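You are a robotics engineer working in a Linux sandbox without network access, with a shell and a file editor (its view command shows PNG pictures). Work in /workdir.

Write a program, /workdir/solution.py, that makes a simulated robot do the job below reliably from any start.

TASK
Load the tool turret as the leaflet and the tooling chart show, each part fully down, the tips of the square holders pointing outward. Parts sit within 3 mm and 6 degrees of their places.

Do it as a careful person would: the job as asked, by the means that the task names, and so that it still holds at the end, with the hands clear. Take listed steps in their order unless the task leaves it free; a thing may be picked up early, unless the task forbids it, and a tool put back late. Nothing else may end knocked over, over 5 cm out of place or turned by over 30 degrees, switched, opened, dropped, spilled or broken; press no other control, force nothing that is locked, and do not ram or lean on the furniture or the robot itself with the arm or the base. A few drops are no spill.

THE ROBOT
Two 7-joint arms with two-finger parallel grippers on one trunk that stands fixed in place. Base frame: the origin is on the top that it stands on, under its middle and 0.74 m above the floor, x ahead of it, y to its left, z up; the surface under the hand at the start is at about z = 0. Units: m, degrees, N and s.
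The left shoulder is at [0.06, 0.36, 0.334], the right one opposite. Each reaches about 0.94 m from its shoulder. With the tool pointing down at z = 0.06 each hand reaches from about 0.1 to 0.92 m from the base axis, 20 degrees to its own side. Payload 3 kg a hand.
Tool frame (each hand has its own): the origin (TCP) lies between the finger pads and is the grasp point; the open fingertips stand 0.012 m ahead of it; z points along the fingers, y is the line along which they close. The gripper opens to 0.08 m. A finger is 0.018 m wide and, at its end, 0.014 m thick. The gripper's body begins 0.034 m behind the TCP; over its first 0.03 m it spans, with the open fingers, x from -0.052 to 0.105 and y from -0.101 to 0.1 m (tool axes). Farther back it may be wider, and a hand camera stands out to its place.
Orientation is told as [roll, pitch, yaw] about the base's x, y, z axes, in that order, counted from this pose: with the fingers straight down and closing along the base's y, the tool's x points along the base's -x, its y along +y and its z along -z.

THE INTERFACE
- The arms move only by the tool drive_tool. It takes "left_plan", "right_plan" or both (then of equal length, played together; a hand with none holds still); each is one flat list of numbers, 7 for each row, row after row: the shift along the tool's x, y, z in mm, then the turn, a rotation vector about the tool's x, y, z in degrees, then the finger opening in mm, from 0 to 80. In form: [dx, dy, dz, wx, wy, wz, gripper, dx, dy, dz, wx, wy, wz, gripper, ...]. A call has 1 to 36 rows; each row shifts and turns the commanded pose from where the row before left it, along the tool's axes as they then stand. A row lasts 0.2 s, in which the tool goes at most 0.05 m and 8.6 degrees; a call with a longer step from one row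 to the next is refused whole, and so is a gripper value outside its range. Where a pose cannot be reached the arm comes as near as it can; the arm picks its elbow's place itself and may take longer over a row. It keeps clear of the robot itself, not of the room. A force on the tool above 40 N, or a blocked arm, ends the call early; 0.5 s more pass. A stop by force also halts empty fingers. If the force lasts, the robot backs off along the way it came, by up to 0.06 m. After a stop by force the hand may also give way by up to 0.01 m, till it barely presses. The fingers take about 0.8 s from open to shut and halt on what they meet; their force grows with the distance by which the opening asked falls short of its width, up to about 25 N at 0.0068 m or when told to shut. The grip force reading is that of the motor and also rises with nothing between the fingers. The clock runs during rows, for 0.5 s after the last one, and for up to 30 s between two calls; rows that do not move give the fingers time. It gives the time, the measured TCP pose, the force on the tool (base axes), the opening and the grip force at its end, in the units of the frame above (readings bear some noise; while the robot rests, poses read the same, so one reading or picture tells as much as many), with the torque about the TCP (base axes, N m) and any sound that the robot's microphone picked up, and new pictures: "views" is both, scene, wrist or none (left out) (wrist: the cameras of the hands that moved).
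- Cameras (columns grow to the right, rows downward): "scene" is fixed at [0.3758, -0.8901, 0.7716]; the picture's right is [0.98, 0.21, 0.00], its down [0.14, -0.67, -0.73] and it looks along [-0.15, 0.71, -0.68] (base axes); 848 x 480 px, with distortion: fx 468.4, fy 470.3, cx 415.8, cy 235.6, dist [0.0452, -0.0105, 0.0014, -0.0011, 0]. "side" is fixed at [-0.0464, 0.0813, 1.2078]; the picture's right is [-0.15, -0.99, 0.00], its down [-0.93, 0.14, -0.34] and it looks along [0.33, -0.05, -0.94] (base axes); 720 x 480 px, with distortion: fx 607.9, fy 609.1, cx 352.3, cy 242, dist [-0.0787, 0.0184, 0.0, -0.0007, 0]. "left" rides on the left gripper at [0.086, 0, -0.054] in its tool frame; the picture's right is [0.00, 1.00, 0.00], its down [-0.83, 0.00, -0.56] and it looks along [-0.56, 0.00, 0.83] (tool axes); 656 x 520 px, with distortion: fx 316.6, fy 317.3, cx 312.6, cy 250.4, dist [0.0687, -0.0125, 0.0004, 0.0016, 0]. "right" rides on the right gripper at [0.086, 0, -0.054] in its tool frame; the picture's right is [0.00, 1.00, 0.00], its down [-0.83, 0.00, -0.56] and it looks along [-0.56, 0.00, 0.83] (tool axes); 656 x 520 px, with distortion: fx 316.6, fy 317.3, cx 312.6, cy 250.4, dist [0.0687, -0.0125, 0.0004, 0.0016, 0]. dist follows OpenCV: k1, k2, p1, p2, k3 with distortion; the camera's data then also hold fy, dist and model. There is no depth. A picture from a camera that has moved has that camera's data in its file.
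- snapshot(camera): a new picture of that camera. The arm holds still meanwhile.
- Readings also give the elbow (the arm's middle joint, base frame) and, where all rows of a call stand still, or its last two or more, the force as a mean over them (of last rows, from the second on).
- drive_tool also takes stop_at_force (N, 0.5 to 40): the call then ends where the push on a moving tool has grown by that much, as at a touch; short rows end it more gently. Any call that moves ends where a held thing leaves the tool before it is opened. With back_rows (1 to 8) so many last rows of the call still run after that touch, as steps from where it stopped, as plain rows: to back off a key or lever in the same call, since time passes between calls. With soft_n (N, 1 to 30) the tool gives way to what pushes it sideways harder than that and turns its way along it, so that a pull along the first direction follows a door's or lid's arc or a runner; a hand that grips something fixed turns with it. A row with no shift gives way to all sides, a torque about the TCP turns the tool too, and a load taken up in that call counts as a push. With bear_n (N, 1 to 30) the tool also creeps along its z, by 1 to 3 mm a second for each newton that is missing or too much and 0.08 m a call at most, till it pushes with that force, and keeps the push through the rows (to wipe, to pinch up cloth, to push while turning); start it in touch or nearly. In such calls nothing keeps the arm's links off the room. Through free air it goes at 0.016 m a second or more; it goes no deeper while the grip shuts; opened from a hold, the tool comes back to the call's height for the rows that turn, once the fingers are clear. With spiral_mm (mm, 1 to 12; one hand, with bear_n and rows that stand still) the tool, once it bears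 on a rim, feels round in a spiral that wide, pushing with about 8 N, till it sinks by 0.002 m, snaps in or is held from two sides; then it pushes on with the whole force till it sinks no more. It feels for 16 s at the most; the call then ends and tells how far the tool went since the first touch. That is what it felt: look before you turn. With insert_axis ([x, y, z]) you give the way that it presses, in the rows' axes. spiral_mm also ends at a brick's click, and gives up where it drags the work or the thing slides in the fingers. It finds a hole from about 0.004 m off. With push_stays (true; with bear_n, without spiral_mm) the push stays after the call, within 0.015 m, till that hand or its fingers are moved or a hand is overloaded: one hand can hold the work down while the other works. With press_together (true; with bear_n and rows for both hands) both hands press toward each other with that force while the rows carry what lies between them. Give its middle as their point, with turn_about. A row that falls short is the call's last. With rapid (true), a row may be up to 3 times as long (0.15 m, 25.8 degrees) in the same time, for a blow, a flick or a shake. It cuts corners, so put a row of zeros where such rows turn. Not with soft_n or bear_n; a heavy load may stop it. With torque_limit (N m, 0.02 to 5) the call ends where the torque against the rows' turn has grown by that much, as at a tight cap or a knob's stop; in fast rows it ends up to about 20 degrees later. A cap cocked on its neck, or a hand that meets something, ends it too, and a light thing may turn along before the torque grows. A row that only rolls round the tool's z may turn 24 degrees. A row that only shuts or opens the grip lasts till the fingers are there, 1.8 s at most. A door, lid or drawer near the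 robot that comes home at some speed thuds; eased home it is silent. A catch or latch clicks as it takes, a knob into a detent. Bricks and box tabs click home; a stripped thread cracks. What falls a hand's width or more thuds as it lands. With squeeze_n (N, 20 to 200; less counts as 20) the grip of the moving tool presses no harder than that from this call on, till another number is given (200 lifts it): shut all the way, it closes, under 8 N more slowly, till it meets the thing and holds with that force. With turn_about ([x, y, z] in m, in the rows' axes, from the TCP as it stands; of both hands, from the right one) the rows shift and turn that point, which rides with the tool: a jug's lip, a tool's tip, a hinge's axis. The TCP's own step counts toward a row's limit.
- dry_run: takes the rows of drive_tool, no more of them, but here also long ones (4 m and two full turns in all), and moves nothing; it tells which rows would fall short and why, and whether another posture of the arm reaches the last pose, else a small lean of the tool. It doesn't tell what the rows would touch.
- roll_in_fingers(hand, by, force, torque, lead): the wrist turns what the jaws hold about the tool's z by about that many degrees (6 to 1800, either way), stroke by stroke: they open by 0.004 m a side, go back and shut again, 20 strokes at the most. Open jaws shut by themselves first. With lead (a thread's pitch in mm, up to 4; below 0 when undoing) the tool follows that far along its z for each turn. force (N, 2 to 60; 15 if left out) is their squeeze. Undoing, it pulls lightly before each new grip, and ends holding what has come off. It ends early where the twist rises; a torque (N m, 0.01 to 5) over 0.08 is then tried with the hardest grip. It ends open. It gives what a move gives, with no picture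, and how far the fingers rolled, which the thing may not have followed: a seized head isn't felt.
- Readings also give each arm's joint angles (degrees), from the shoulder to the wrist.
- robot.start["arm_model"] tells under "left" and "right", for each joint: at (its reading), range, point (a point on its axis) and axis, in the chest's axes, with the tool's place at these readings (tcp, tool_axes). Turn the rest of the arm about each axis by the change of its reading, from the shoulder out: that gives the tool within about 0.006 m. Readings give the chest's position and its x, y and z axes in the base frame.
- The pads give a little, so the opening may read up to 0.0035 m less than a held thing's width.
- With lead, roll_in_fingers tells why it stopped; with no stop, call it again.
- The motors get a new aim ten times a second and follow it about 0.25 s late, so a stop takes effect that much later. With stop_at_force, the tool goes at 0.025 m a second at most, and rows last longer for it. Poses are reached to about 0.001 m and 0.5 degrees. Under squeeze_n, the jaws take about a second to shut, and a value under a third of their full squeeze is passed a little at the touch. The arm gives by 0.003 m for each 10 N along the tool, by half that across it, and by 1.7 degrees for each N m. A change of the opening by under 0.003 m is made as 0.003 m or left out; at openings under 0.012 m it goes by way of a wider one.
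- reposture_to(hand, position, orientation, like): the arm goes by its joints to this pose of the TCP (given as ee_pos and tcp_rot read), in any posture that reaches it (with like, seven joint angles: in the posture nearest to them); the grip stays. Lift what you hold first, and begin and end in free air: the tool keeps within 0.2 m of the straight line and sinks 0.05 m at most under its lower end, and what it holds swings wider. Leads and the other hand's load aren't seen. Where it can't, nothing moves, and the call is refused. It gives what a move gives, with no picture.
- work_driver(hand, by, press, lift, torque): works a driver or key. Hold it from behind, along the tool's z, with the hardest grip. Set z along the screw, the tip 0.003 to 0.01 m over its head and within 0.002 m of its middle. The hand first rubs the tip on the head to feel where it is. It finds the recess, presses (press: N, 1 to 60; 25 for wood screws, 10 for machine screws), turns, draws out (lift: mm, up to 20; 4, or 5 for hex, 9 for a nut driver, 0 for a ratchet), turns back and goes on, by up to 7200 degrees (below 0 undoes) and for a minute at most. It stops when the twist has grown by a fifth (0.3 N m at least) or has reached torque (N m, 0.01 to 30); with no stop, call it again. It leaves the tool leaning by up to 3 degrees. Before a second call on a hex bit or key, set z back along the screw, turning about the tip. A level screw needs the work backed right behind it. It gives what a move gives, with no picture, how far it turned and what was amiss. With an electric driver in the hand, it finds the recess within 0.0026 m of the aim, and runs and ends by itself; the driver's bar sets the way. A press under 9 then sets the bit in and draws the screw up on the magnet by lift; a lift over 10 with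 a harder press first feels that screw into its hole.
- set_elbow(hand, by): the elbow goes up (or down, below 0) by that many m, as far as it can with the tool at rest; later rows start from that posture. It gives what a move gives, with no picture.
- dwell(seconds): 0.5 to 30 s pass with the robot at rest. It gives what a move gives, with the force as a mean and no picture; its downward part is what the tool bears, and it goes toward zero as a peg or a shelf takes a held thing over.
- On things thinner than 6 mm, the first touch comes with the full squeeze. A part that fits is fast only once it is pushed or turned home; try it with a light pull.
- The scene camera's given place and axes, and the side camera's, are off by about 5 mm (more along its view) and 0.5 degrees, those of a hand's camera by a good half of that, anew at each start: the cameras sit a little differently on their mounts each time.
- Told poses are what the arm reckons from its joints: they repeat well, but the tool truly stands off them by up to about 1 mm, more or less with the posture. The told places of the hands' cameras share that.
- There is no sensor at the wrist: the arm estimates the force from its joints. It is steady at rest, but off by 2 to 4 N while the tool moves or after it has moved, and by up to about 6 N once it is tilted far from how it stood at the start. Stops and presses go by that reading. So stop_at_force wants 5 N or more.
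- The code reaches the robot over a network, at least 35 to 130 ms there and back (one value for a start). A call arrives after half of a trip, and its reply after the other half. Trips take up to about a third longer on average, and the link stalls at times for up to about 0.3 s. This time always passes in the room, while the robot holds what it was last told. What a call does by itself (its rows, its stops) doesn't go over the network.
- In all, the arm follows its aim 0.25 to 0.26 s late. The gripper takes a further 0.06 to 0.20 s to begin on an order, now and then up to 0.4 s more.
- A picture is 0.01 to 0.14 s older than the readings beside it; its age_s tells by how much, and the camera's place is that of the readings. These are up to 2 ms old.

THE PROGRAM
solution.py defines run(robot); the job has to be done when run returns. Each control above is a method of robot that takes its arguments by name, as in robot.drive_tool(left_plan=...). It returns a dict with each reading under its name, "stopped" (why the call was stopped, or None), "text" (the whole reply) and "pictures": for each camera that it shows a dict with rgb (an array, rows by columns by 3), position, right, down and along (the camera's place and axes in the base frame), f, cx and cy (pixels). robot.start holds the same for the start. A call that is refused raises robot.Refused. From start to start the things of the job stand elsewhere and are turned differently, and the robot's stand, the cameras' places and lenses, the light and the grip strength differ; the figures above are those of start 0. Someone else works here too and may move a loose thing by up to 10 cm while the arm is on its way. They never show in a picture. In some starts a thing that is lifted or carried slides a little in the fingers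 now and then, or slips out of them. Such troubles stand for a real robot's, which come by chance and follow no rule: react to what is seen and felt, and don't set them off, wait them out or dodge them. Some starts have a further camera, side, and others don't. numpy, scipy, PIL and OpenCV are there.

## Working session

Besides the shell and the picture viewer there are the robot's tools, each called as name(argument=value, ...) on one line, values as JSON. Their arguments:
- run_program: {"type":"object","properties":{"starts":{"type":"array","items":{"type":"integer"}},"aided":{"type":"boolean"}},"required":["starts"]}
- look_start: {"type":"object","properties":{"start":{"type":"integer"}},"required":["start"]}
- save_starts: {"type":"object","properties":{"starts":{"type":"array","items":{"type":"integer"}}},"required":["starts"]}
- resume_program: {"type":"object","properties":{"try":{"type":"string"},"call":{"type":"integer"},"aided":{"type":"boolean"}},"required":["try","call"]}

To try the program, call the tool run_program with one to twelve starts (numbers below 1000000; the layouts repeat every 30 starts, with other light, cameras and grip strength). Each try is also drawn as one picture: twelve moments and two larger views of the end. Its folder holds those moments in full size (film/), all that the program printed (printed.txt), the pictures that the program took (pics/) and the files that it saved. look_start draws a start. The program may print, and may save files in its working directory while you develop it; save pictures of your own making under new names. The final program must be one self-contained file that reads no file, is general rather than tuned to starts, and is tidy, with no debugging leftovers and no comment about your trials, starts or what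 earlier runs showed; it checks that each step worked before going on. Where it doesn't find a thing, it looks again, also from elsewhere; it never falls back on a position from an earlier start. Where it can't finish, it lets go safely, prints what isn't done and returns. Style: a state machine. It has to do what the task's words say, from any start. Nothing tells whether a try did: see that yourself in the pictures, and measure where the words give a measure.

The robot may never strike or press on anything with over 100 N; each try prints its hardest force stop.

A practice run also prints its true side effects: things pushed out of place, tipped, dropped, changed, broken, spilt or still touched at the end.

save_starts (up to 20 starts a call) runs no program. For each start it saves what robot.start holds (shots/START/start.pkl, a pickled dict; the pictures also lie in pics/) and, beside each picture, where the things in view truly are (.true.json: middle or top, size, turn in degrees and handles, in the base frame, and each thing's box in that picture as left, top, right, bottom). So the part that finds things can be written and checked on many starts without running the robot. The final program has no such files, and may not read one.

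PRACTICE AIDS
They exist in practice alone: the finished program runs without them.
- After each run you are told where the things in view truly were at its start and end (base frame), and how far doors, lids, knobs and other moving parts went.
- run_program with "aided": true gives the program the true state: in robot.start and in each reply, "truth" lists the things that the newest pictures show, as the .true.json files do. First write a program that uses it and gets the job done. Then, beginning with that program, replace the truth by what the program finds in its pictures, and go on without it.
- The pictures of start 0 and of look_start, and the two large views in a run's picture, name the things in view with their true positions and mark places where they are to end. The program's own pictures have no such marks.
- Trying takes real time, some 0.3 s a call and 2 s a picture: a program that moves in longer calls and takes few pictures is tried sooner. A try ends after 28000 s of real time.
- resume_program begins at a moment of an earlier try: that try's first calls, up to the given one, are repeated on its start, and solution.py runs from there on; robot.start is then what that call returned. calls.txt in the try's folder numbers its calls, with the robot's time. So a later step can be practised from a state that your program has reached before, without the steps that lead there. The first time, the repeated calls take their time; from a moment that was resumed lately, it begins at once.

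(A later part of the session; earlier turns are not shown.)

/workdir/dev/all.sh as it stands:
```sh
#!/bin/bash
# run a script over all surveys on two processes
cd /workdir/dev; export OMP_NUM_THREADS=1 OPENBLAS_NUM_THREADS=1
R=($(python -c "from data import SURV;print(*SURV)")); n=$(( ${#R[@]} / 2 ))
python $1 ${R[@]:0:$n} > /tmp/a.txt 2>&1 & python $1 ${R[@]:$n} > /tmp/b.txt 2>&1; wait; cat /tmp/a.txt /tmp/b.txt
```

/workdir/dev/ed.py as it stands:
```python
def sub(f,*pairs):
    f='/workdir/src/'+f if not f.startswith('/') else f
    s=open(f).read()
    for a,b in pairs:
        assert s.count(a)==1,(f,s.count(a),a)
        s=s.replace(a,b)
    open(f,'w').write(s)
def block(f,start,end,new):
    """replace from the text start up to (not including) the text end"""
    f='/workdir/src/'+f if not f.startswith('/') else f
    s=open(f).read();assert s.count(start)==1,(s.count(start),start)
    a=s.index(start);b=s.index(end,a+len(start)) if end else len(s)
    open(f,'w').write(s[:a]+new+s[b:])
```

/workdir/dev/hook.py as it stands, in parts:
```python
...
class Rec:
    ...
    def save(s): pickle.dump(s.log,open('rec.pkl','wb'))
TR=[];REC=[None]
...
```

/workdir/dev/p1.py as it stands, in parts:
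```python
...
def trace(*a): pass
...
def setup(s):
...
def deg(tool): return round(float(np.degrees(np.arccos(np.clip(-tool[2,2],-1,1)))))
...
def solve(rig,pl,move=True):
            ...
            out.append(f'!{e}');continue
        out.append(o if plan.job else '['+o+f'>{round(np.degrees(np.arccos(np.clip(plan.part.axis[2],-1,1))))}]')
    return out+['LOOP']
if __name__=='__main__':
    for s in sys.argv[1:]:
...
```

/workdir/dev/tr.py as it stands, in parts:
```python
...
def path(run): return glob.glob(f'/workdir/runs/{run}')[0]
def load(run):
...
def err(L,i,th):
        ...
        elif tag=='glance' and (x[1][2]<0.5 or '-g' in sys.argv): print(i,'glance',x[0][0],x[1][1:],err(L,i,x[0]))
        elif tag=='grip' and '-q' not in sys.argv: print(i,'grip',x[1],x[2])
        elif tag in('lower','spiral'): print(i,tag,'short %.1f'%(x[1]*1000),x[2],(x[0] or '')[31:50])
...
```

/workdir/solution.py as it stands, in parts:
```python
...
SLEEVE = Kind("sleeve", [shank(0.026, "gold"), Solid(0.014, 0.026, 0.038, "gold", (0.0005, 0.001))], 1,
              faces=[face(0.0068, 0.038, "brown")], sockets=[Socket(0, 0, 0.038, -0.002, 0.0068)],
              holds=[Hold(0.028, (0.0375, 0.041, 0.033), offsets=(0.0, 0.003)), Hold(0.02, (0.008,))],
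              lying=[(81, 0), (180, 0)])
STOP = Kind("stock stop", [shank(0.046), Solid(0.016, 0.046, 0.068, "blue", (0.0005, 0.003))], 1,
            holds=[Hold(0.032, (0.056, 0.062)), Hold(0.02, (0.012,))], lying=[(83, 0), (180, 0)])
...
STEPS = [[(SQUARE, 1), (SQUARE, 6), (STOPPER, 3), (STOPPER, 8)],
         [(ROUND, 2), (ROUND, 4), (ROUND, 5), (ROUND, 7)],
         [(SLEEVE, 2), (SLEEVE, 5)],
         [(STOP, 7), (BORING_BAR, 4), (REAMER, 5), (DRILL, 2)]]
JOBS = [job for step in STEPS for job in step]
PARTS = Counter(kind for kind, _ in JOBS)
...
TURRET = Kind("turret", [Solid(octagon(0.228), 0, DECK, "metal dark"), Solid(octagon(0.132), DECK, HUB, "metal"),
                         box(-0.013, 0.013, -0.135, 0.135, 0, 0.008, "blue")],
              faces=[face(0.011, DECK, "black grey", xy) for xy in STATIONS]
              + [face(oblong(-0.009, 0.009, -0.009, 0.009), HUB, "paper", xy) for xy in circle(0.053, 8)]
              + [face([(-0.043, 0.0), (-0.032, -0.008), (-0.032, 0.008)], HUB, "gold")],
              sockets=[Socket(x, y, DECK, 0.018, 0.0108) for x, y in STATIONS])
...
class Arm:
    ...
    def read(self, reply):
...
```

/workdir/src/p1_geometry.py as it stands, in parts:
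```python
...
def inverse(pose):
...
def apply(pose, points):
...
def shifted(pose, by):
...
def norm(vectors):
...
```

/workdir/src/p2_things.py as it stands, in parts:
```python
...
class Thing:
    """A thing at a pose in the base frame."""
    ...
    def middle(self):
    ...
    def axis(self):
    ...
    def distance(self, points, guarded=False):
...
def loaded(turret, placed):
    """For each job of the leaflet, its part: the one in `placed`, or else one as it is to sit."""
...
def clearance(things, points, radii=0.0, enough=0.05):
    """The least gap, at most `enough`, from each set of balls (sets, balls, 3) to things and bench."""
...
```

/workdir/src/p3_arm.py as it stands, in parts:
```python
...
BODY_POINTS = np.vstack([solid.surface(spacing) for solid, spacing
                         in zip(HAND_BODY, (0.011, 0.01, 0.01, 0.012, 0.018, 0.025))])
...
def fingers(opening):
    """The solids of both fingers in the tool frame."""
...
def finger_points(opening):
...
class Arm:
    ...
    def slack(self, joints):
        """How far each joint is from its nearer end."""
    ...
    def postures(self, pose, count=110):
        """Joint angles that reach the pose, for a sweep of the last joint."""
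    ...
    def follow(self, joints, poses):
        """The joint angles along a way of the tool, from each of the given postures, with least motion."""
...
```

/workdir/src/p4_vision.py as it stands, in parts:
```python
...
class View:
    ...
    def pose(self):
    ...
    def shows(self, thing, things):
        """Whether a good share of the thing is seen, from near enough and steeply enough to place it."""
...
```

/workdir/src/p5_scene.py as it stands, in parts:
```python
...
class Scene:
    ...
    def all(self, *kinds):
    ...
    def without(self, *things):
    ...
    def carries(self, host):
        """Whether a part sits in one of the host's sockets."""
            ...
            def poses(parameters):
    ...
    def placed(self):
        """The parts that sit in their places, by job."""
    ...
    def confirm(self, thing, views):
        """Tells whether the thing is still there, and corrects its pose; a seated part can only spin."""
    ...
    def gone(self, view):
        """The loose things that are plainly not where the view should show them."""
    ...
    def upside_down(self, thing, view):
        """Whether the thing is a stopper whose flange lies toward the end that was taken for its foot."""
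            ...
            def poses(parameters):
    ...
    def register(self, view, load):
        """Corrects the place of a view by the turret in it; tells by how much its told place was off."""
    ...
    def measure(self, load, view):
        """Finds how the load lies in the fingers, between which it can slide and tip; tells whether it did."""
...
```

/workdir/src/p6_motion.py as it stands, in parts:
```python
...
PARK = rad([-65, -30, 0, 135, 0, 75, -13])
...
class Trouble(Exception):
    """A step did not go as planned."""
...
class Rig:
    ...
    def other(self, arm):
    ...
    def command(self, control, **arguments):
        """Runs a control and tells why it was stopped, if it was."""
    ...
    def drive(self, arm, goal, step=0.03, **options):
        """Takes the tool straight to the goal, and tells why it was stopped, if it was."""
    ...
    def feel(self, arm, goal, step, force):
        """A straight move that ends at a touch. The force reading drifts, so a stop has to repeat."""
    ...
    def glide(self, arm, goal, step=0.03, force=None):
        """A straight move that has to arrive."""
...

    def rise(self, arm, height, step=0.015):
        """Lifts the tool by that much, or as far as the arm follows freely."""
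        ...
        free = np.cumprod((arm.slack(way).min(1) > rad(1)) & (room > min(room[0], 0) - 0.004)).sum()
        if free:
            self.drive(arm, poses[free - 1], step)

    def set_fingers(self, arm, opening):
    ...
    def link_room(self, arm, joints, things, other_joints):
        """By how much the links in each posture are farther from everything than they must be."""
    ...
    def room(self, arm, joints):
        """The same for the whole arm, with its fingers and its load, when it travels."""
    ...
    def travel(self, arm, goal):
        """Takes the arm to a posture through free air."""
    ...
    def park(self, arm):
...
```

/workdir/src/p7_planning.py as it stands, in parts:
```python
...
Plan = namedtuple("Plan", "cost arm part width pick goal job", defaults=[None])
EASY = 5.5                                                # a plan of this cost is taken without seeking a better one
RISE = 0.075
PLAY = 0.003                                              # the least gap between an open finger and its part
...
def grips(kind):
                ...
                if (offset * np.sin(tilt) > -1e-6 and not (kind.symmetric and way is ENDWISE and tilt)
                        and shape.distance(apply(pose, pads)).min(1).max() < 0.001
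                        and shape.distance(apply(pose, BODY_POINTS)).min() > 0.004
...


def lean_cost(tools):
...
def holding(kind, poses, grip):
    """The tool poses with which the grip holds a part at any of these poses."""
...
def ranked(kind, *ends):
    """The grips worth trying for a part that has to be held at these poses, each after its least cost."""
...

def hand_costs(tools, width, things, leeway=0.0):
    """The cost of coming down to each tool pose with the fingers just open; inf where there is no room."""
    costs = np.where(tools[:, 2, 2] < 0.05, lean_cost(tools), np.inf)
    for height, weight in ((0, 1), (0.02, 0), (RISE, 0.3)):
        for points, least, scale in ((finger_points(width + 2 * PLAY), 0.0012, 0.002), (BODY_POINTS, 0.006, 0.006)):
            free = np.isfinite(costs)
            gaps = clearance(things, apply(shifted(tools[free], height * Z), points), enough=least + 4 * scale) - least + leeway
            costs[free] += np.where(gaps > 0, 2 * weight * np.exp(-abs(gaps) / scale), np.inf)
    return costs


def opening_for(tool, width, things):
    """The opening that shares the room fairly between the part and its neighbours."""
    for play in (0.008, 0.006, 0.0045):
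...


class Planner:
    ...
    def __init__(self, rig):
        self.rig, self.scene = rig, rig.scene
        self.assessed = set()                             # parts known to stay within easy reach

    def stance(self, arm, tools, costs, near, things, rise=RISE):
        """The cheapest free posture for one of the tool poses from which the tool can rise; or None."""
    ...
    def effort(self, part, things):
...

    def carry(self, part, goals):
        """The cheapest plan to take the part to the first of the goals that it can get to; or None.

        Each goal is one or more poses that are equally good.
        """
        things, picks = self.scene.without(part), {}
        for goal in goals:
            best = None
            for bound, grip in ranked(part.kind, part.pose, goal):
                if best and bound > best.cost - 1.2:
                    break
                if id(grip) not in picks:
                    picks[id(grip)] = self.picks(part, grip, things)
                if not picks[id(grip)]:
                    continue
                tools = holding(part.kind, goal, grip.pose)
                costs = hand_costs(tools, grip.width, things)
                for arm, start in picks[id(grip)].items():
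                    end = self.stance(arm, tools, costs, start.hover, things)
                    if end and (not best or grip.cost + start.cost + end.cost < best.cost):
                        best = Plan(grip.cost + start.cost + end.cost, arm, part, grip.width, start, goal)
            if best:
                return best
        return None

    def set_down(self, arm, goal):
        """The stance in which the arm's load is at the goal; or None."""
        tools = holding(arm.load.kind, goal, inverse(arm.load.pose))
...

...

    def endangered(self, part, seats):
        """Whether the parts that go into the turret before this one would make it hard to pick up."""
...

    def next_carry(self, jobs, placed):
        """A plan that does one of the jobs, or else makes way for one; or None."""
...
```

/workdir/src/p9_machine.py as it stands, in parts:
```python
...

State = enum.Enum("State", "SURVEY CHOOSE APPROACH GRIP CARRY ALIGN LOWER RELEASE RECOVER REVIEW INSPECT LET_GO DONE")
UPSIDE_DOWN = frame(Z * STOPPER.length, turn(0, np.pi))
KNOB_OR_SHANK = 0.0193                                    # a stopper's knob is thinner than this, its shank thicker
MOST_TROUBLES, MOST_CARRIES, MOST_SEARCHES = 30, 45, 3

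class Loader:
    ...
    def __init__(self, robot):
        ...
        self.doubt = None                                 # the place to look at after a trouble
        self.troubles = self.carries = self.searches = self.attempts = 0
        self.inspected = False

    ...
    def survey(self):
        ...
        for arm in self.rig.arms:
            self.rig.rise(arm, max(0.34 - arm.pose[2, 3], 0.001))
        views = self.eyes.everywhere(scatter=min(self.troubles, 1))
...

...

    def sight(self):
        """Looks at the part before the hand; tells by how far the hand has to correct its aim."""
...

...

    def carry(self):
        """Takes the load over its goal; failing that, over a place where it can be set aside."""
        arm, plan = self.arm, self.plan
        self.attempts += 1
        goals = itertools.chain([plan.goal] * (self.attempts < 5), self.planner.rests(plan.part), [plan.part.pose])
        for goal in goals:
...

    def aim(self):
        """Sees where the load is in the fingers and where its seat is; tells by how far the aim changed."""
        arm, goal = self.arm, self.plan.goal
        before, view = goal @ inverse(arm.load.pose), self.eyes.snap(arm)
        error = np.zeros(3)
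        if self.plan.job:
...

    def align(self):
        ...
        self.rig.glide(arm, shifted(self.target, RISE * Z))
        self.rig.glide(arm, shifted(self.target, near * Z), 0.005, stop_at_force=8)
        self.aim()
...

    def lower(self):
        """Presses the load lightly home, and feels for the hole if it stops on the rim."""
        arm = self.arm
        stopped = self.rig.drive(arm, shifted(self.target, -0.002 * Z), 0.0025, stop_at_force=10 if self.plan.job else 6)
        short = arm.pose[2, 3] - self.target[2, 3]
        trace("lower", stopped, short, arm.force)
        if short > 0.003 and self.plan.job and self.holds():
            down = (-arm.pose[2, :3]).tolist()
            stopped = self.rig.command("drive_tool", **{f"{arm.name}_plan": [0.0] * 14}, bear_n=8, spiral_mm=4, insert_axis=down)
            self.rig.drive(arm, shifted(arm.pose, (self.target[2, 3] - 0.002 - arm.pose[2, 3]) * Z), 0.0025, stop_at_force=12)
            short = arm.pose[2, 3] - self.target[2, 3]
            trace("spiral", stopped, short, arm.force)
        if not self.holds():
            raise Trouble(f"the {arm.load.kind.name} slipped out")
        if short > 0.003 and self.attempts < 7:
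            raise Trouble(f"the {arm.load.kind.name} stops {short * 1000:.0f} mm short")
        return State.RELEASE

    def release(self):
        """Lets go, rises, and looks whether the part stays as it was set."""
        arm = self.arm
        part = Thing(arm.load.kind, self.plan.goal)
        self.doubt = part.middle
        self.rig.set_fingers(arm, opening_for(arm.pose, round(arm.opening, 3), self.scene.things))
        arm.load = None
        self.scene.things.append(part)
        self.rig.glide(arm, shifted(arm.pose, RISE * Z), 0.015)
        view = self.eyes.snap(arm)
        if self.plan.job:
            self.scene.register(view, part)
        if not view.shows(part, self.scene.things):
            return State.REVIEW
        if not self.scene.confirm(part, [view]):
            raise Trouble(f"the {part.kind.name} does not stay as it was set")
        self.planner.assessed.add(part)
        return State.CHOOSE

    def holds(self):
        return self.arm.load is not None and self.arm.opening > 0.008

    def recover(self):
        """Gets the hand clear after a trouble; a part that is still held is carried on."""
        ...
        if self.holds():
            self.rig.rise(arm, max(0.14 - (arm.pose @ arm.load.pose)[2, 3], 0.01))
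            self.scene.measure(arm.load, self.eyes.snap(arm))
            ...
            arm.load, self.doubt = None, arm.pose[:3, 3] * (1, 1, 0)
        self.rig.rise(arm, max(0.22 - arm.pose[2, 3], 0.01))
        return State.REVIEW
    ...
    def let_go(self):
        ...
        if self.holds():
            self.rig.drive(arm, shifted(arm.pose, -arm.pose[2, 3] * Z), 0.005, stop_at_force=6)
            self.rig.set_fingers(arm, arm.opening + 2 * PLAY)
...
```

```bash
cd /workdir/dev; sed -i 's/pads)).min(1).max() < 0.001$/pads)).min(1).max() < 0.0021/' ../src/p7_planning.py; export OMP_NUM_THREADS=1 OPENBLAS_NUM_THREADS=1; python why.py 3 > /tmp/a.txt & python why.py 4 > /tmp/b.txt; wait; cat /tmp/a.txt /tmp/b.txt; python - <<'E'
from p1 import *
rig,pl=setup(4);print([np.degrees(x).round() for x in (rig.arms[0].low,rig.arms[0].high,rig.arms[1].low,rig.arms[1].high)])
E
```

```text
== 3 stock stop [ 0.166 -0.269  0.014] [0.755 0.644 0.122] x [ 0.093  0.079 -0.993] effort inf
  near [("arm's foot", 32), ('holder stand', 56), ('square holder', 40)]
   [ -2.4   2.1  -2.4   1.7 197.3] left 17 0.032 [ 7.  0. 62.] [ 58.  43.  21. 110. -59.  31. -16.]
   [-2.4  2.1 -2.4  1.7  6. ] right 17 0.032 [ 7.  0. 62.] [  82.   12.  -38.  172. -134.   11.  -41.]
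   [ -3.2  -1.8  -3.2   1.9 199.9] left 17 0.032 [ 3.  0. 62.] [ 74.  40.   4. 112. -44.  23. -24.]
   [-3.2 -1.8 -3.2  1.9 14.1] right 17 0.032 [ 3.  0. 62.] [-105.  -13.  148.  172. -135.   12.  -41.]
   [ -3.8   9.6  -3.8  16.8 201. ] left 8 0.032 [ 7.  0. 57.] [ 20.  73.  63. 105. -75.  53. -24.]
== 4 sleeve [0.213 0.382 0.02 ] [-0.161 -0.011  0.987] x [0.982 0.098 0.162] effort inf
  near [("arm's foot", 65), ('holder stand', 31), ('tool stand', 0), ('square holder', 46)]
   [ 0.8  0.8  1.1 15.3 44.6] left 7 0.028 [-1.  0. 40.] [ -17.   14.  -14.  167. -141.   -8.  -49.]
   [ 0.6  1.5  0.6 15.6 19.2] left 7 0.028 [-1.  0. 44.] [  -8.   12.  -26.  171. -128.   -8.  -66.]
   [ 0.5  0.5  1.5 15.8 15. ] left 9 0.028 [-4.  0. 44.] [ -31.   12.  -12.  172. -122.   -7.  -66.]
   [ 0.4  0.4  1.7 14.  47.1] left 8 0.028 [-4.  0. 44.] [ 22.  11.   4. 173. 123.  -6.  60.]
   [ 0.1  0.5  0.1 17.6 46. ] left 6 0.028 [-4.  0. 44.] [-11.  12.  30. 172. 122.  -8.  69.]
[array([-164.,  -99., -164.,    6., -164.,  -33., -209.]), array([164.,  99., 164., 174., 164., 179., 119.]), array([-164.,  -99., -164.,    6., -164.,  -33., -209.]), array([164.,  99., 164., 174., 164., 179., 119.])]
```

```bash
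cd /workdir/dev; cat > why2.py <<'E'
import sys;sys.path.insert(0,'/workdir/dev')
from p1 import *
def why(s,kind,xy):
    rig,pl=setup(s);sc=rig.scene;part=min(sc.all(kind),key=lambda p:norm(p.middle[:2]-xy));things=sc.without(part)
    print([(t.kind.name,np.round(t.middle*1000)) for t in things if norm(t.middle-part.middle)<0.2])
    rows=[]
    for b,g in ranked(kind,part.pose):
        tools=holding(kind,part.pose,g.pose);tools=tools[tools[:,2,2]<0.05]
        fg=np.min([clearance(things,apply(shifted(tools,h*Z),finger_points(g.width+2*PLAY))) for h in(0,0.02)],0)-0.0012
        for t,f in zip(tools[fg>-0.002],fg[fg>-0.002]):
            P=np.vstack([apply(shifted(t,h*Z),BODY_POINTS) for h in(0,0.02,RISE)]);bg=min([(o.distance(P,True).min()-0.006,o.kind.name) for o in things if norm(o.middle-part.middle)<0.35]+[(P[:,2].min()-0.006,'bench')])
            for a in rig.arms:
                q=a.postures(t,60)
                if len(q):
                    rm=rig.link_room(a,q,things,PARK);way=a.follow(q,[shifted(t,z*Z) for z in np.linspace(0,RISE,4)]);sl=np.degrees(a.slack(way).min((1,2)));sw=norm(np.diff(way,axis=1)).max(1)
                    k=np.minimum(rm*1000,np.minimum(sl-3,(0.22-sw)*30)).argmax()
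                    rows.append((a.name,deg(t),round(f*1000,1),round(bg[0]*1000,1),bg[1],round(rm[k]*1000,1),round(sl[k]),round(sw[k],2),g.width,np.round(np.degrees(q[k]))))
    for name in('left','right'):
      for lo,hi in((0,12),(12,25),(25,40),(40,55),(55,90)):
        R=sorted([r for r in rows if r[0]==name and lo<=r[1]<hi],key=lambda r:-min(r[2],r[3],r[5],r[6]-3,(0.22-r[7])*30))
        for r in R[:1]: print('  ',*r)
for a in sys.argv[1:]:
    {'3':lambda:why(3,STOP,(0,0)),'4':lambda:why(4,SLEEVE,(0.213,0.382))}[a]()
E
export OMP_NUM_THREADS=1 OPENBLAS_NUM_THREADS=1; python why2.py 3 > /tmp/a.txt & python why2.py 4 > /tmp/b.txt; wait; cat /tmp/a.txt /tmp/b.txt
```

```text
[("arm's foot", array([  60., -360.,   75.])), ('holder stand', array([ 294., -375.,   19.])), ('round holder', array([ 129., -452.,   34.])), ('square holder', array([ 184., -173.,   31.]))]
   left 8 9.6 -3.8 turret 16.8 58 0.07 0.032 [ 73.  41.   6. 111.   8.  26. -70.]
   left 17 2.1 -2.4 square holder 1.7 47 0.09 0.032 [ 38.  52.  44. 109. -78.  45.  -9.]
   left 27 0.4 -16.1 holder stand 14.7 20 0.07 0.032 [ 57.  45.  18. 104.  23.  39.  97.]
   left 40 -0.4 -15.8 holder stand 21.9 35 0.07 0.032 [ 47.  47.  26. 107.  38.  36.  80.]
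   left 68 0.4 -32.9 turret -39.3 13 0.08 0.032 [-89. -53. 151. 108. 109.  81.  30.]
   right 8 5.7 -5.0 square holder 29.4 -3 0.45 0.032 [ 36.  21.  17. 161. 145.  -8.  47.]
   right 17 -1.8 -3.2 square holder 1.9 -4 0.35 0.032 [144.  36. -40. 172. 133.  14. 113.]
   right 27 0.4 -16.1 holder stand 36.7 -2 0.4 0.032 [-56. -34. 113. 171.  73.  53. -64.]
   right 40 -0.4 -15.8 holder stand 21.9 10 0.14 0.032 [-69.  75.  65. 160. -72.  87.  36.]
   right 68 0.4 -32.9 turret -39.3 23 0.16 0.032 [-18.  47.  44. 146. -32.  80.  30.]
[("arm's foot", array([ 60., 360.,  75.])), ('holder stand', array([295., 275.,  19.])), ('tool stand', array([307., 391.,  16.])), ('twist drill', array([307., 391.,  62.])), ('boring bar', array([362., 391.,  50.])), ('square holder', array([237., 482.,  31.]))]
   left 8 0.3 -0.7 arm's foot 11.3 2 0.16 0.028 [ 26.  14. -13. 165. 161.  -7.   8.]
   left 24 -0.9 -0.5 arm's foot 38.0 0 0.26 0.028 [-117.  -35.  126.  158. -149.  -22.  -59.]
   left 37 -1.1 -7.2 twist drill 7.4 -1 0.28 0.028 [107.  43. -68. 171.  53.  53. -48.]
   left 52 3.3 -9.5 twist drill 2.8 12 0.13 0.028 [  54.  -80. -116.  158.  -62.   92.   58.]
   left 84 -1.4 -16.7 bench -8.7 17 0.1 0.028 [ 46.  82. -56. 137.  55. 126. -53.]
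   right 6 0.4 -0.1 twist drill -5.0 15 0.06 0.028 [-139.  -84. -113.   66.  -70.   68.  -70.]
   right 21 2.0 -0.4 twist drill 8.5 15 0.06 0.028 [ 39.  84.  65.  64. -51.  64. -81.]
   right 37 -1.1 -7.2 twist drill 7.4 12 0.06 0.028 [-149.  -84. -116.   75.  -39.   47.  102.]
   right 52 0.6 -10.7 holder stand 2.1 34 0.07 0.028 [54. 65. 23. 72. 41. 52. 58.]
   right 67 1.7 -19.1 holder stand 4.2 10 0.08 0.028 [-149.  -89. -119.   68.    3.   53.   69.]
```

```bash
cd /workdir/dev; cat > /tmp/e.py <<'E'
import sys;sys.path.insert(0,'/workdir/dev')
from ed import *
block('p7_planning.py','def hand_costs','def opening_for','''def hand_costs(tools, width, things, leeway=0.0):
    """The cost of coming down to each tool pose with the fingers just open; inf where there is no room."""
    costs, tight = np.where(tools[:, 2, 2] < 0.05, lean_cost(tools), np.inf), np.zeros(len(tools), bool)
    for height, weight in ((0, 1), (0.02, 0), (RISE, 0.3)):
        for points, wanted, scale in ((finger_points(width + 2 * PLAY), 0.0012, 0.002), (BODY_POINTS, 0.006, 0.006)):
            free = np.isfinite(costs)
            gaps = clearance(things, apply(shifted(tools[free], height * Z), points), enough=wanted + 4 * scale) + leeway
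            costs[free] += np.where(gaps > wanted / 4, 2 * weight * np.exp(np.minimum((wanted - gaps) / scale, 1)), np.inf)
            tight[free] |= gaps < wanted
    return costs + 7 * tight


''')
sub('p7_planning.py',('''EASY = 5.5                                                # a plan of this cost is taken without seeking a better one
''','''EASY, HARD = 5.5, 11                                      # costs: a plan is taken at once, or only as the last resort
'''),
('''        self.assessed = set()                             # parts known to stay within easy reach
''','''        self.assessed = set()                             # parts known to stay within easy reach
        self.shifts = Counter()                           # how often each part was set aside
'''))
block('p7_planning.py','    def next_carry(',None,'''    def aside(self, part):
        """A plan to set the part aside; or None."""
        if self.shifts[part] < 4 and not self.scene.carries(part):
            return self.carry(part, self.rests(part))
        return None

    def next_carry(self, jobs, placed):
        """A plan that does one of the jobs, or else makes way for one; or None."""
        seats = loaded(self.scene.all(TURRET)[0], placed)
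        loose = [part for part in self.scene.all(*PARTS) if part not in placed.values()]
        loose.sort(key=lambda part: -round(part.axis[2], 1))
        for part in loose:
            if part not in self.assessed:
                self.assessed.add(part)
                if self.endangered(part, seats) and (plan := self.aside(part)) and plan.cost < HARD:
                    return plan
        plans, obstacles = [], []
        wanted = [part for part in loose if any(part.kind is kind for kind, _ in jobs)]
        for job, part in itertools.product(jobs, wanted):
            if part.kind is job[0]:
                blocking = self.in_the_way(seats[job], [other for other in loose if other is not part])
                obstacles += blocking
                if not blocking and not self.scene.carries(part) and (plan := self.carry(part, [seats[job].pose])):
                    plans.append(plan._replace(job=job))
                    if plan.cost < EASY:
                        return plans[-1]
        near = [other for part in wanted + [seats[job] for job in jobs] for other in loose
                if norm(other.middle - part.middle) < 0.12]
        for part in dict.fromkeys(obstacles + wanted + near):
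            if any(plan.cost < HARD for plan in plans):
                break
            if not (plans and self.shifts[part] and part.axis[2] > 0.99):
                plans += filter(None, [self.aside(part)])
        return min(plans, key=lambda plan: plan.cost, default=None)
''')
sub('/workdir/dev/p1.py',('''        out.append(o if plan.job''','''        pl.shifts[plan.part]+=not plan.job
        out.append(o if plan.job'''))
E
python /tmp/e.py; ./all.sh p1.py | cut -c1-250
```

```text
Still running in the background as job /tmp/bash_jobs.1000/a7ccbc3bebee (pid 5623).
```

```bash
cd /workdir/dev; cat > /tmp/e2.py <<'E'
import sys;sys.path.insert(0,'/workdir/dev')
from ed import *
sub('p9_machine.py',('''KNOB_OR_SHANK = 0.0193                                    # a stopper's knob is thinner than this, its shank thicker
''',''),
('''        self.troubles = self.carries''','''        self.doubted = set()                              # things that were missed once, and looked for since
        self.troubles = self.carries'''))
block('p9_machine.py','    def sight(','    def carry(','''    def sight(self, view):
        """Checks the part before the hand and its neighbours; tells by how far the aim had to change."""
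        part, before = self.plan.part, self.plan.part.pose
        missed = [part] * (view.shows(part, self.scene.things) and not self.scene.confirm(part, [view]))
        for thing in missed + self.scene.gone(view):
            if thing not in self.doubted:
                self.doubted.add(thing)
                self.doubt = thing.middle
                raise Trouble(f"a {thing.kind.name} is not where it was")
        aim, self.target = self.target, part.pose @ inverse(before) @ self.target
        return norm(self.target[:3, 3] - aim[:3, 3])

    def approach(self):
        """Brings the open hand over the part, and looks whether it is still there."""
        arm, part = self.arm, self.plan.part
        self.target, self.doubt = self.plan.pick.tool, part.middle
        self.rig.park(self.rig.other(arm))
        self.rig.set_fingers(arm, opening_for(self.target, self.plan.width, self.scene.without(part)))
        try:
            self.rig.travel(arm, self.plan.pick.hover)
        except NoWay:
            return State.CHOOSE
        self.carries += 1
        return State.GRIP if self.sight(self.eyes.snap(arm)) < 0.004 else State.CHOOSE

    def grip(self):
        """Comes down round the part, shuts the fingers and checks their opening."""
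        arm, part = self.arm, self.plan.part
        self.rig.glide(arm, shifted(self.target, RISE * Z))
        self.rig.glide(arm, self.target, 0.005, force=7)
        view = self.eyes.snap(arm)
        correction = self.sight(view)
        if self.scene.upside_down(part, view):
            part.pose = part.pose @ UPSIDE_DOWN
            self.rig.rise(arm, RISE)
            return State.CHOOSE
        if correction > 0.001:
            self.rig.glide(arm, self.target, 0.003, force=7)
        opening = arm.asked
        self.rig.set_fingers(arm, 0)
        trace("grip", part, self.plan.width, arm.opening)
        self.scene.things.remove(part)
        if not -0.0035 < arm.opening - self.plan.width < 0.002:
            self.rig.set_fingers(arm, opening)
            raise Trouble(f"the fingers did not close on the {part.kind.name}")
        arm.load, self.attempts = Thing(part.kind, inverse(self.target) @ part.pose), 0
        return State.LIFT

    def lift(self):
        """Lifts the part clear and looks how it lies in the fingers."""
        arm, part = self.arm, self.plan.part
        self.rig.rise(arm, RISE)
        self.check_hold()
        view = self.eyes.snap(arm)
        self.scene.measure(arm.load, view)
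        if self.scene.upside_down(Thing(part.kind, view.tool @ arm.load.pose), view):
            part.pose, arm.load.pose = part.pose @ UPSIDE_DOWN, arm.load.pose @ UPSIDE_DOWN
        return State.CARRY

''')
sub('p9_machine.py',('APPROACH GRIP CARRY','APPROACH GRIP LIFT CARRY'),
('0.005, stop_at_force=8)','0.005, force=8)'),
('''        arm, goal = self.arm, self.plan.goal
        before, view''','''        arm, goal = self.arm, self.plan.goal
        self.check_hold()
        before, view'''),
('''        arm, plan = self.arm, self.plan
        self.attempts += 1
''','''        arm, plan = self.arm, self.plan
        self.attempts += 1
'''))
block('p9_machine.py','    def lower(','    def recover(','''    def lower(self):
        """Presses the load lightly home, and feels for the hole if it stops on the rim."""
        arm = self.arm
        short = self.press()
        if short > 0.003 and self.plan.job:
            down = (-arm.pose[2, :3]).tolist()
            self.rig.command("drive_tool", **{f"{arm.name}_plan": [0.0] * 14}, bear_n=8, spiral_mm=4, insert_axis=down)
            short = self.press()
        if short > 0.003 and self.attempts < 7:
            raise Trouble(f"the {arm.load.kind.name} stops {short * 1000:.0f} mm short")
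        return State.RELEASE

    def press(self):
        """Goes straight down until the load bears; tells how far it is from being fully down."""
        arm = self.arm
        self.check_hold()
        stopped = self.rig.feel(arm, shifted(arm.pose, (self.target[2, 3] - 0.002 - arm.pose[2, 3]) * Z), 0.0025, 10 if self.plan.job else 7)
        trace("lower", stopped, arm.pose[2, 3] - self.target[2, 3], arm.force)
        self.check_hold()
        return arm.pose[2, 3] - self.target[2, 3]

    def release(self):
        """Lets go, rises, and looks whether the part stays as it was set."""
        arm, part = self.arm, self.plan.part
        self.rig.set_fingers(arm, opening_for(arm.pose, round(arm.opening, 3), self.scene.things))
        arm.load, part.pose = None, self.plan.goal
        self.doubt = part.middle
        self.scene.things.append(part)
        self.planner.shifts[part] += not self.plan.job
        self.doubted.discard(part)
        self.rig.rise(arm, RISE)
        view = self.eyes.snap(arm)
        if self.plan.job:
            self.scene.register(view, part)
        if not view.shows(part, self.scene.things):
            return State.REVIEW
        if not self.scene.confirm(part, [view]):
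            raise Trouble(f"the {part.kind.name} does not stay as it was set")
        return State.CHOOSE

    def holds(self):
        return self.arm.load is not None and self.arm.opening > 0.008

    def check_hold(self):
        if not self.holds():
            raise Trouble(f"the {self.arm.load.kind.name} slipped out")

''')
sub('p9_machine.py',('''            arm.load = None
            self.rig.rise(arm, 2 * RISE)
        for arm in (arm, self.rig.other(arm)):
            self.rig.park(arm)
''','''        arm.load = None
        for arm in (arm, self.rig.other(arm)):
            self.rig.rise(arm, 0.22 - arm.pose[2, 3])
            with contextlib.suppress(NoWay):
                self.rig.park(arm)
'''),('self.rig.drive(arm, shifted(arm.pose, -arm.pose[2, 3] * Z), 0.005, stop_at_force=6)','self.rig.feel(arm, shifted(arm.pose, -arm.pose[2, 3] * Z), 0.005, 7)'),
('self.rig.rise(arm, max(0.34 - arm.pose[2, 3], 0.001))','self.rig.rise(arm, 0.34 - arm.pose[2, 3])'),
('self.rig.rise(arm, max(0.14 - (arm.pose @ arm.load.pose)[2, 3], 0.01))','self.rig.rise(arm, 0.14 - (arm.pose @ arm.load.pose)[2, 3])'),
('self.rig.rise(arm, max(0.22 - arm.pose[2, 3], 0.01))','self.rig.rise(arm, 0.22 - arm.pose[2, 3])'))
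sub('p6_motion.py',('''        if free:
            self.drive(arm, poses[free - 1], step)''','''        if free and height > 0.002:
            self.drive(arm, poses[free - 1], 0.015)'''),('def rise(self, arm, height, step=0.015):','def rise(self, arm, height):'))
E
echo
```

```text
(no output)
```

```bash
cat /tmp/bash_jobs.1000/a7ccbc3bebee/stdout; cd /workdir/dev; python /tmp/e2.py
```

```text
1 44s 159 squ squ red red rou rou rou rou sle sle sto bor rea twi
13 42s 157 [rou>0] squ red red squR60/30:9.6 rou rou rou rou sle sle sto bor rea twi
15 39s 156 squ squ red red rou rou rou rouR15/75:16.9 sle sleR45/45:8.2 sto bor rea twi
22 36s 143 squ squ red redR17/60:5.8 rou rou rou rou sle sle bor rea twi stoR60/60:6.8
23 84s 189 squ squ redR45/45:6.4 [redL19/0:6.0>180] [red>90] [red>70] redL10/60:3.8 rou rou rou !no free way for the left arm rou sle sle sto bor rea twi
25 47s 166 squ squ red [red>70] red rou rou rou rou sle sle sto bor rea twi
27 50s 165 squ red redL45/45:10.8 [squ>90] squL30/60:9.9 rou rou rou rou sle sle sto bor rea twi
28 29s 150 squ squ red redL28/45:7.0 rou rou rou rou sle sle sto bor rea twi
3 40s 154 squ squ red [red>180] [red>90] redL30/60:8.2 rou rou rou rouR60/60:6.8 sle sle bor rea twi STUCK [('stock stop', array([ 0.166, -0.269,  0.014]), np.float64(0.12))] [7]
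4 33s 147 squ squ red red rou rou rou rou sle sleR22/30:15.3 sto bor rea twi
7 32s 149 [sle>0] squ squ red redR29/75:9.4 rou rou rou rou sle sle sto bor rea twi
8 23s 145 squ squL0/0:3.8w12 red red rou rou rou rou sle sle sto bor rea twi
10 28s 159 squ squ red red rou rou rou rou sle sle sto bor rea twi
11 47s 180 [sto>0] squ red red squ rou rou rou rou sle sle sto bor rea twi
12 29s 166 squ squ red red rou rou rou rou sle sle sto bor rea twi
14 50s 165 squ squ red redR45/45:8.0 rou rou rou rou sle sle sto bor rea twi
2 58s 153 [squ>0] squ red red squR45/45:8.3 rou rou rou rou sle sle sto bor rea twi
0 37s 159 squ squ red red rou rou rou rou sle sleL30/30:5.7 sto bor rea twi
5 53s 135 squ squ red red rou rou rou rou sle sle sto bor rea twi
6 36s 145 squ squ red red rou rou rou rou sle sle sto bor rea twi
9 40s 150 squ squ red red rou rou rou rou sle sleR45/45:7.2 sto bor rea twi
16 44s 148 squ squ red red rou rou rou rou sle sle sto bor rea twi
17 39s 145 squ squ red red rou rou rou rou sle sleR45/45:7.0 sto bor rea twi
18 51s 163 squ red redL45/45:6.2 squL15/15:6.4 rou rou rou rou sle sle sto bor rea twi
19 34s 146 squ squ red red rou rou rou rou sle sle sto bor rea twi
20 33s 134 squ squ red red rou rou rou rou sle sle sto bor rea twi
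21 40s 161 [red>0] squ squ red red rou rou rou rou sle sle sto bor rea twi
24 43s 150 squ squ red red rou rou rou rou sle sle bor rea twi stoR60/60:6.0
26 47s 181 [sle>0] squ squ red red rou rou rou rouL15/15:12.4 sle sle sto bor rea twi
29 31s 153 squ squ red red rou rou rou rou sle sle sto bor rea twi
```

```bash
cd /workdir/dev; cat > /tmp/e.py <<'E'
import sys;sys.path.insert(0,'/workdir/dev')
from ed import *
sub('p7_planning.py',(' and (plan := self.aside(part)) and plan.cost < HARD:',' and (plan := self.aside(part)):'))
block('p7_planning.py','    def carry(','    def set_down(','''    def carry(self, part, goals):
        """The cheapest plan to take the part to the first of the goals that is easy to get to; or None.

        Each goal is one or more poses that are equally good.
        """
        things, picks, best = self.scene.without(part), {}, None
        for goal in goals:
            for bound, grip in ranked(part.kind, part.pose, goal):
                if best and bound > best.cost - 1.2:
                    break
                if id(grip) not in picks:
                    picks[id(grip)] = self.picks(part, grip, things)
                starts = {arm: start for arm, start in picks[id(grip)].items()
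                          if not best or grip.cost + start.cost < best.cost - 1}
                if not starts:
                    continue
                tools = holding(part.kind, goal, grip.pose)
                costs = hand_costs(tools, grip.width, things)
                for arm, start in starts.items():
                    end = self.stance(arm, tools, costs, start.hover, things)
                    if end and (not best or grip.cost + start.cost + end.cost < best.cost):
                        best = Plan(grip.cost + start.cost + end.cost, arm, part, grip.width, start, goal)
            if best and best.cost - best.pick.cost < EASY:
                break
        return best

''')
E
python /tmp/e.py; cat > build.py <<'E'
import sys,glob,re
def source(extra=None, upto=None):
    fs=sorted(glob.glob('/workdir/src/p*.py'))
    if upto: fs=[f for f in fs if any(u in f for u in upto)]
    s=''.join(open(f).read() for f in fs)
    return s+(open(extra).read() if extra else '')
HOOK='''

_run = run
def run(robot):
    r=REC[0]=Rec(robot); TR.clear()
    try: _run(r)
    finally: r.save(); pickle.dump(TR,open('trace.pkl','wb'))
'''
if __name__=='__main__':
    a=sys.argv[1:]
    s=source(a[1] if len(a)>1 else None)
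    if a and a[0]=='dev': s+='\n'+open('/workdir/dev/hook.py').read()+HOOK
    else:
        s=re.sub(r'^ *trace\(.*\)\n','',s,flags=re.M);s=re.sub(r'\n{4,}','\n\n\n',s)
    open('/workdir/solution.py','w').write(s); print(len(s.splitlines()),'lines')
E
python - <<'E'
from ed import *
sub('/workdir/dev/tr.py',("        elif tag=='grip' and","        elif tag=='flange' and ('-q' not in sys.argv or abs(x[1]-0.0005)>0.0003): print(i,'flange %.2f'%(x[1]*1000),err(L,i,x[0]))\n        elif tag=='grip' and"))
E
export OMP_NUM_THREADS=1 OPENBLAS_NUM_THREADS=1; python p1.py 3 23 > /tmp/a.txt & python p1.py 15 26 4 > /tmp/b.txt; wait; cat /tmp/a.txt /tmp/b.txt; python build.py dev; python -m pyflakes ../solution.py 2>&1 | head
```

```text
3 41s 158 squ squ red [red>180] [red>90] redL30/60:8.2 rou rou rou rouR60/60:6.8 sle sle bor rea twi STUCK [('stock stop', array([ 0.166, -0.269,  0.014]), np.float64(0.12))] [7]
23 74s 190 squ squ redR45/45:6.4 [redL19/0:6.0>180] [red>90] [red>70] redL10/60:3.8 rou rou rou !no free way for the left arm rou sle sle sto bor rea twi
15 35s 161 squ squ red red rou rou rou [rou>90] rouL15/75:5.5 sle sleR45/45:8.2 sto bor rea twi
26 55s 177 [rouR45/45:15.6>0] [sleR15/15:15.7>0] squ squ red red rou rou rou rou sle sle sto bor rea twi
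4 34s 147 squ squ red red rou rou rou rou sle sleR22/30:15.3 sto bor rea twi
1935 lines
python3.13: No module named pyflakes
```

```bash
cd /workdir/dev; cat > /tmp/d.py <<'E'
import sys;sys.path.insert(0,'/workdir/dev')
from p1 import *
rig,pl=setup(3);sc=rig.scene;part=sc.all(STOP)[0];fixed=[t for t in sc.things if t.kind not in PARTS];S=list(loaded(sc.all(TURRET)[0],{}).items())
print('now',pl.effort(part,sc.without(part)),'fixed',pl.effort(part,fixed))
for j,t in S[:10]: print(j[0].name,j[1],pl.effort(part,fixed+[t]))
p=pl.aside(part);print(p and p.cost)
E
python /tmp/d.py
```

```text
now inf fixed 12.694193010143682
square holder 1 12.694193010143682
square holder 6 12.694193010143682
red stopper 3 12.694193010143682
red stopper 8 12.694193010143682
round holder 2 inf
round holder 4 12.694193010143682
round holder 5 12.694193010143682
round holder 7 12.694193010143682
sleeve 2 inf
sleeve 5 12.694193010143682
None
```

```bash
cd /workdir/dev; cat > /tmp/e.py <<'E'
import sys;sys.path.insert(0,'/workdir/dev')
from ed import *
block('p7_planning.py','    def endangered(','    def aside(','''    def rescue(self, part, seats, fixed):
        """A plan to set the part aside, if what goes into the turret before it would hem it in; or None."""
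        last = max(index for index, (kind, _) in enumerate(JOBS) if kind is part.kind)
        future = list(seats.values())[:max(last, len(STEPS[0]))]
        near = min(norm(other.middle - part.middle) for other in future) < 0.2
        later = self.effort(part, fixed + future) if near else 0
        if later < 4 or self.effort(part, fixed) > later - 1.5:
            self.assessed.add(part)
        elif self.effort(part, self.scene.without(part)) < later - 1:
            return self.aside(part)
        return None

''')
sub('p7_planning.py',('''            if part not in self.assessed:
                self.assessed.add(part)
                if self.endangered(part, seats) and (plan := self.aside(part)):
                    return plan
''','''            if part not in self.assessed and (plan := self.rescue(part, seats, self.scene.without(*loose))):
                return plan
'''),('if later < 4 or self.effort(part, fixed) > later - 1.5:','if later < 4 or self.effort(part, fixed) >= later - 1.5:'))
E
python /tmp/e.py;export OMP_NUM_THREADS=1 OPENBLAS_NUM_THREADS=1; python p1.py 3 2 7 13 > /tmp/a.txt & python p1.py 11 26 21 > /tmp/b.txt; wait; cat /tmp/a.txt /tmp/b.txt; python build.py dev
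```

```text
3 48s 187 squ squ [stoR38/45:16.1>0] red [red>180] [red>90] redL33/60:10.6 rou rou rou rouR60/60:6.8 sle sle sto bor rea twi
2 50s 153 [squ>0] squ red red squR45/45:8.3 rou rou rou rou sle sle sto bor rea twi
7 28s 152 [sle>0] squ squ red redR29/75:9.4 rou rou rou rou sle sle sto bor rea twi
13 40s 157 [rou>0] squ red red squR60/30:9.6 rou rou rou rou sle sle sto bor rea twi
11 44s 180 [sto>0] squ red red squ rou rou rou rou sle sle sto bor rea twi
26 52s 177 [rouR45/45:15.6>0] [sleR15/15:15.7>0] squ squ red red rou rou rou rou sle sle sto bor rea twi
21 40s 171 [red>0] squ squ red red rou rou rou rou sle sle sto bor rea twi
1936 lines
```

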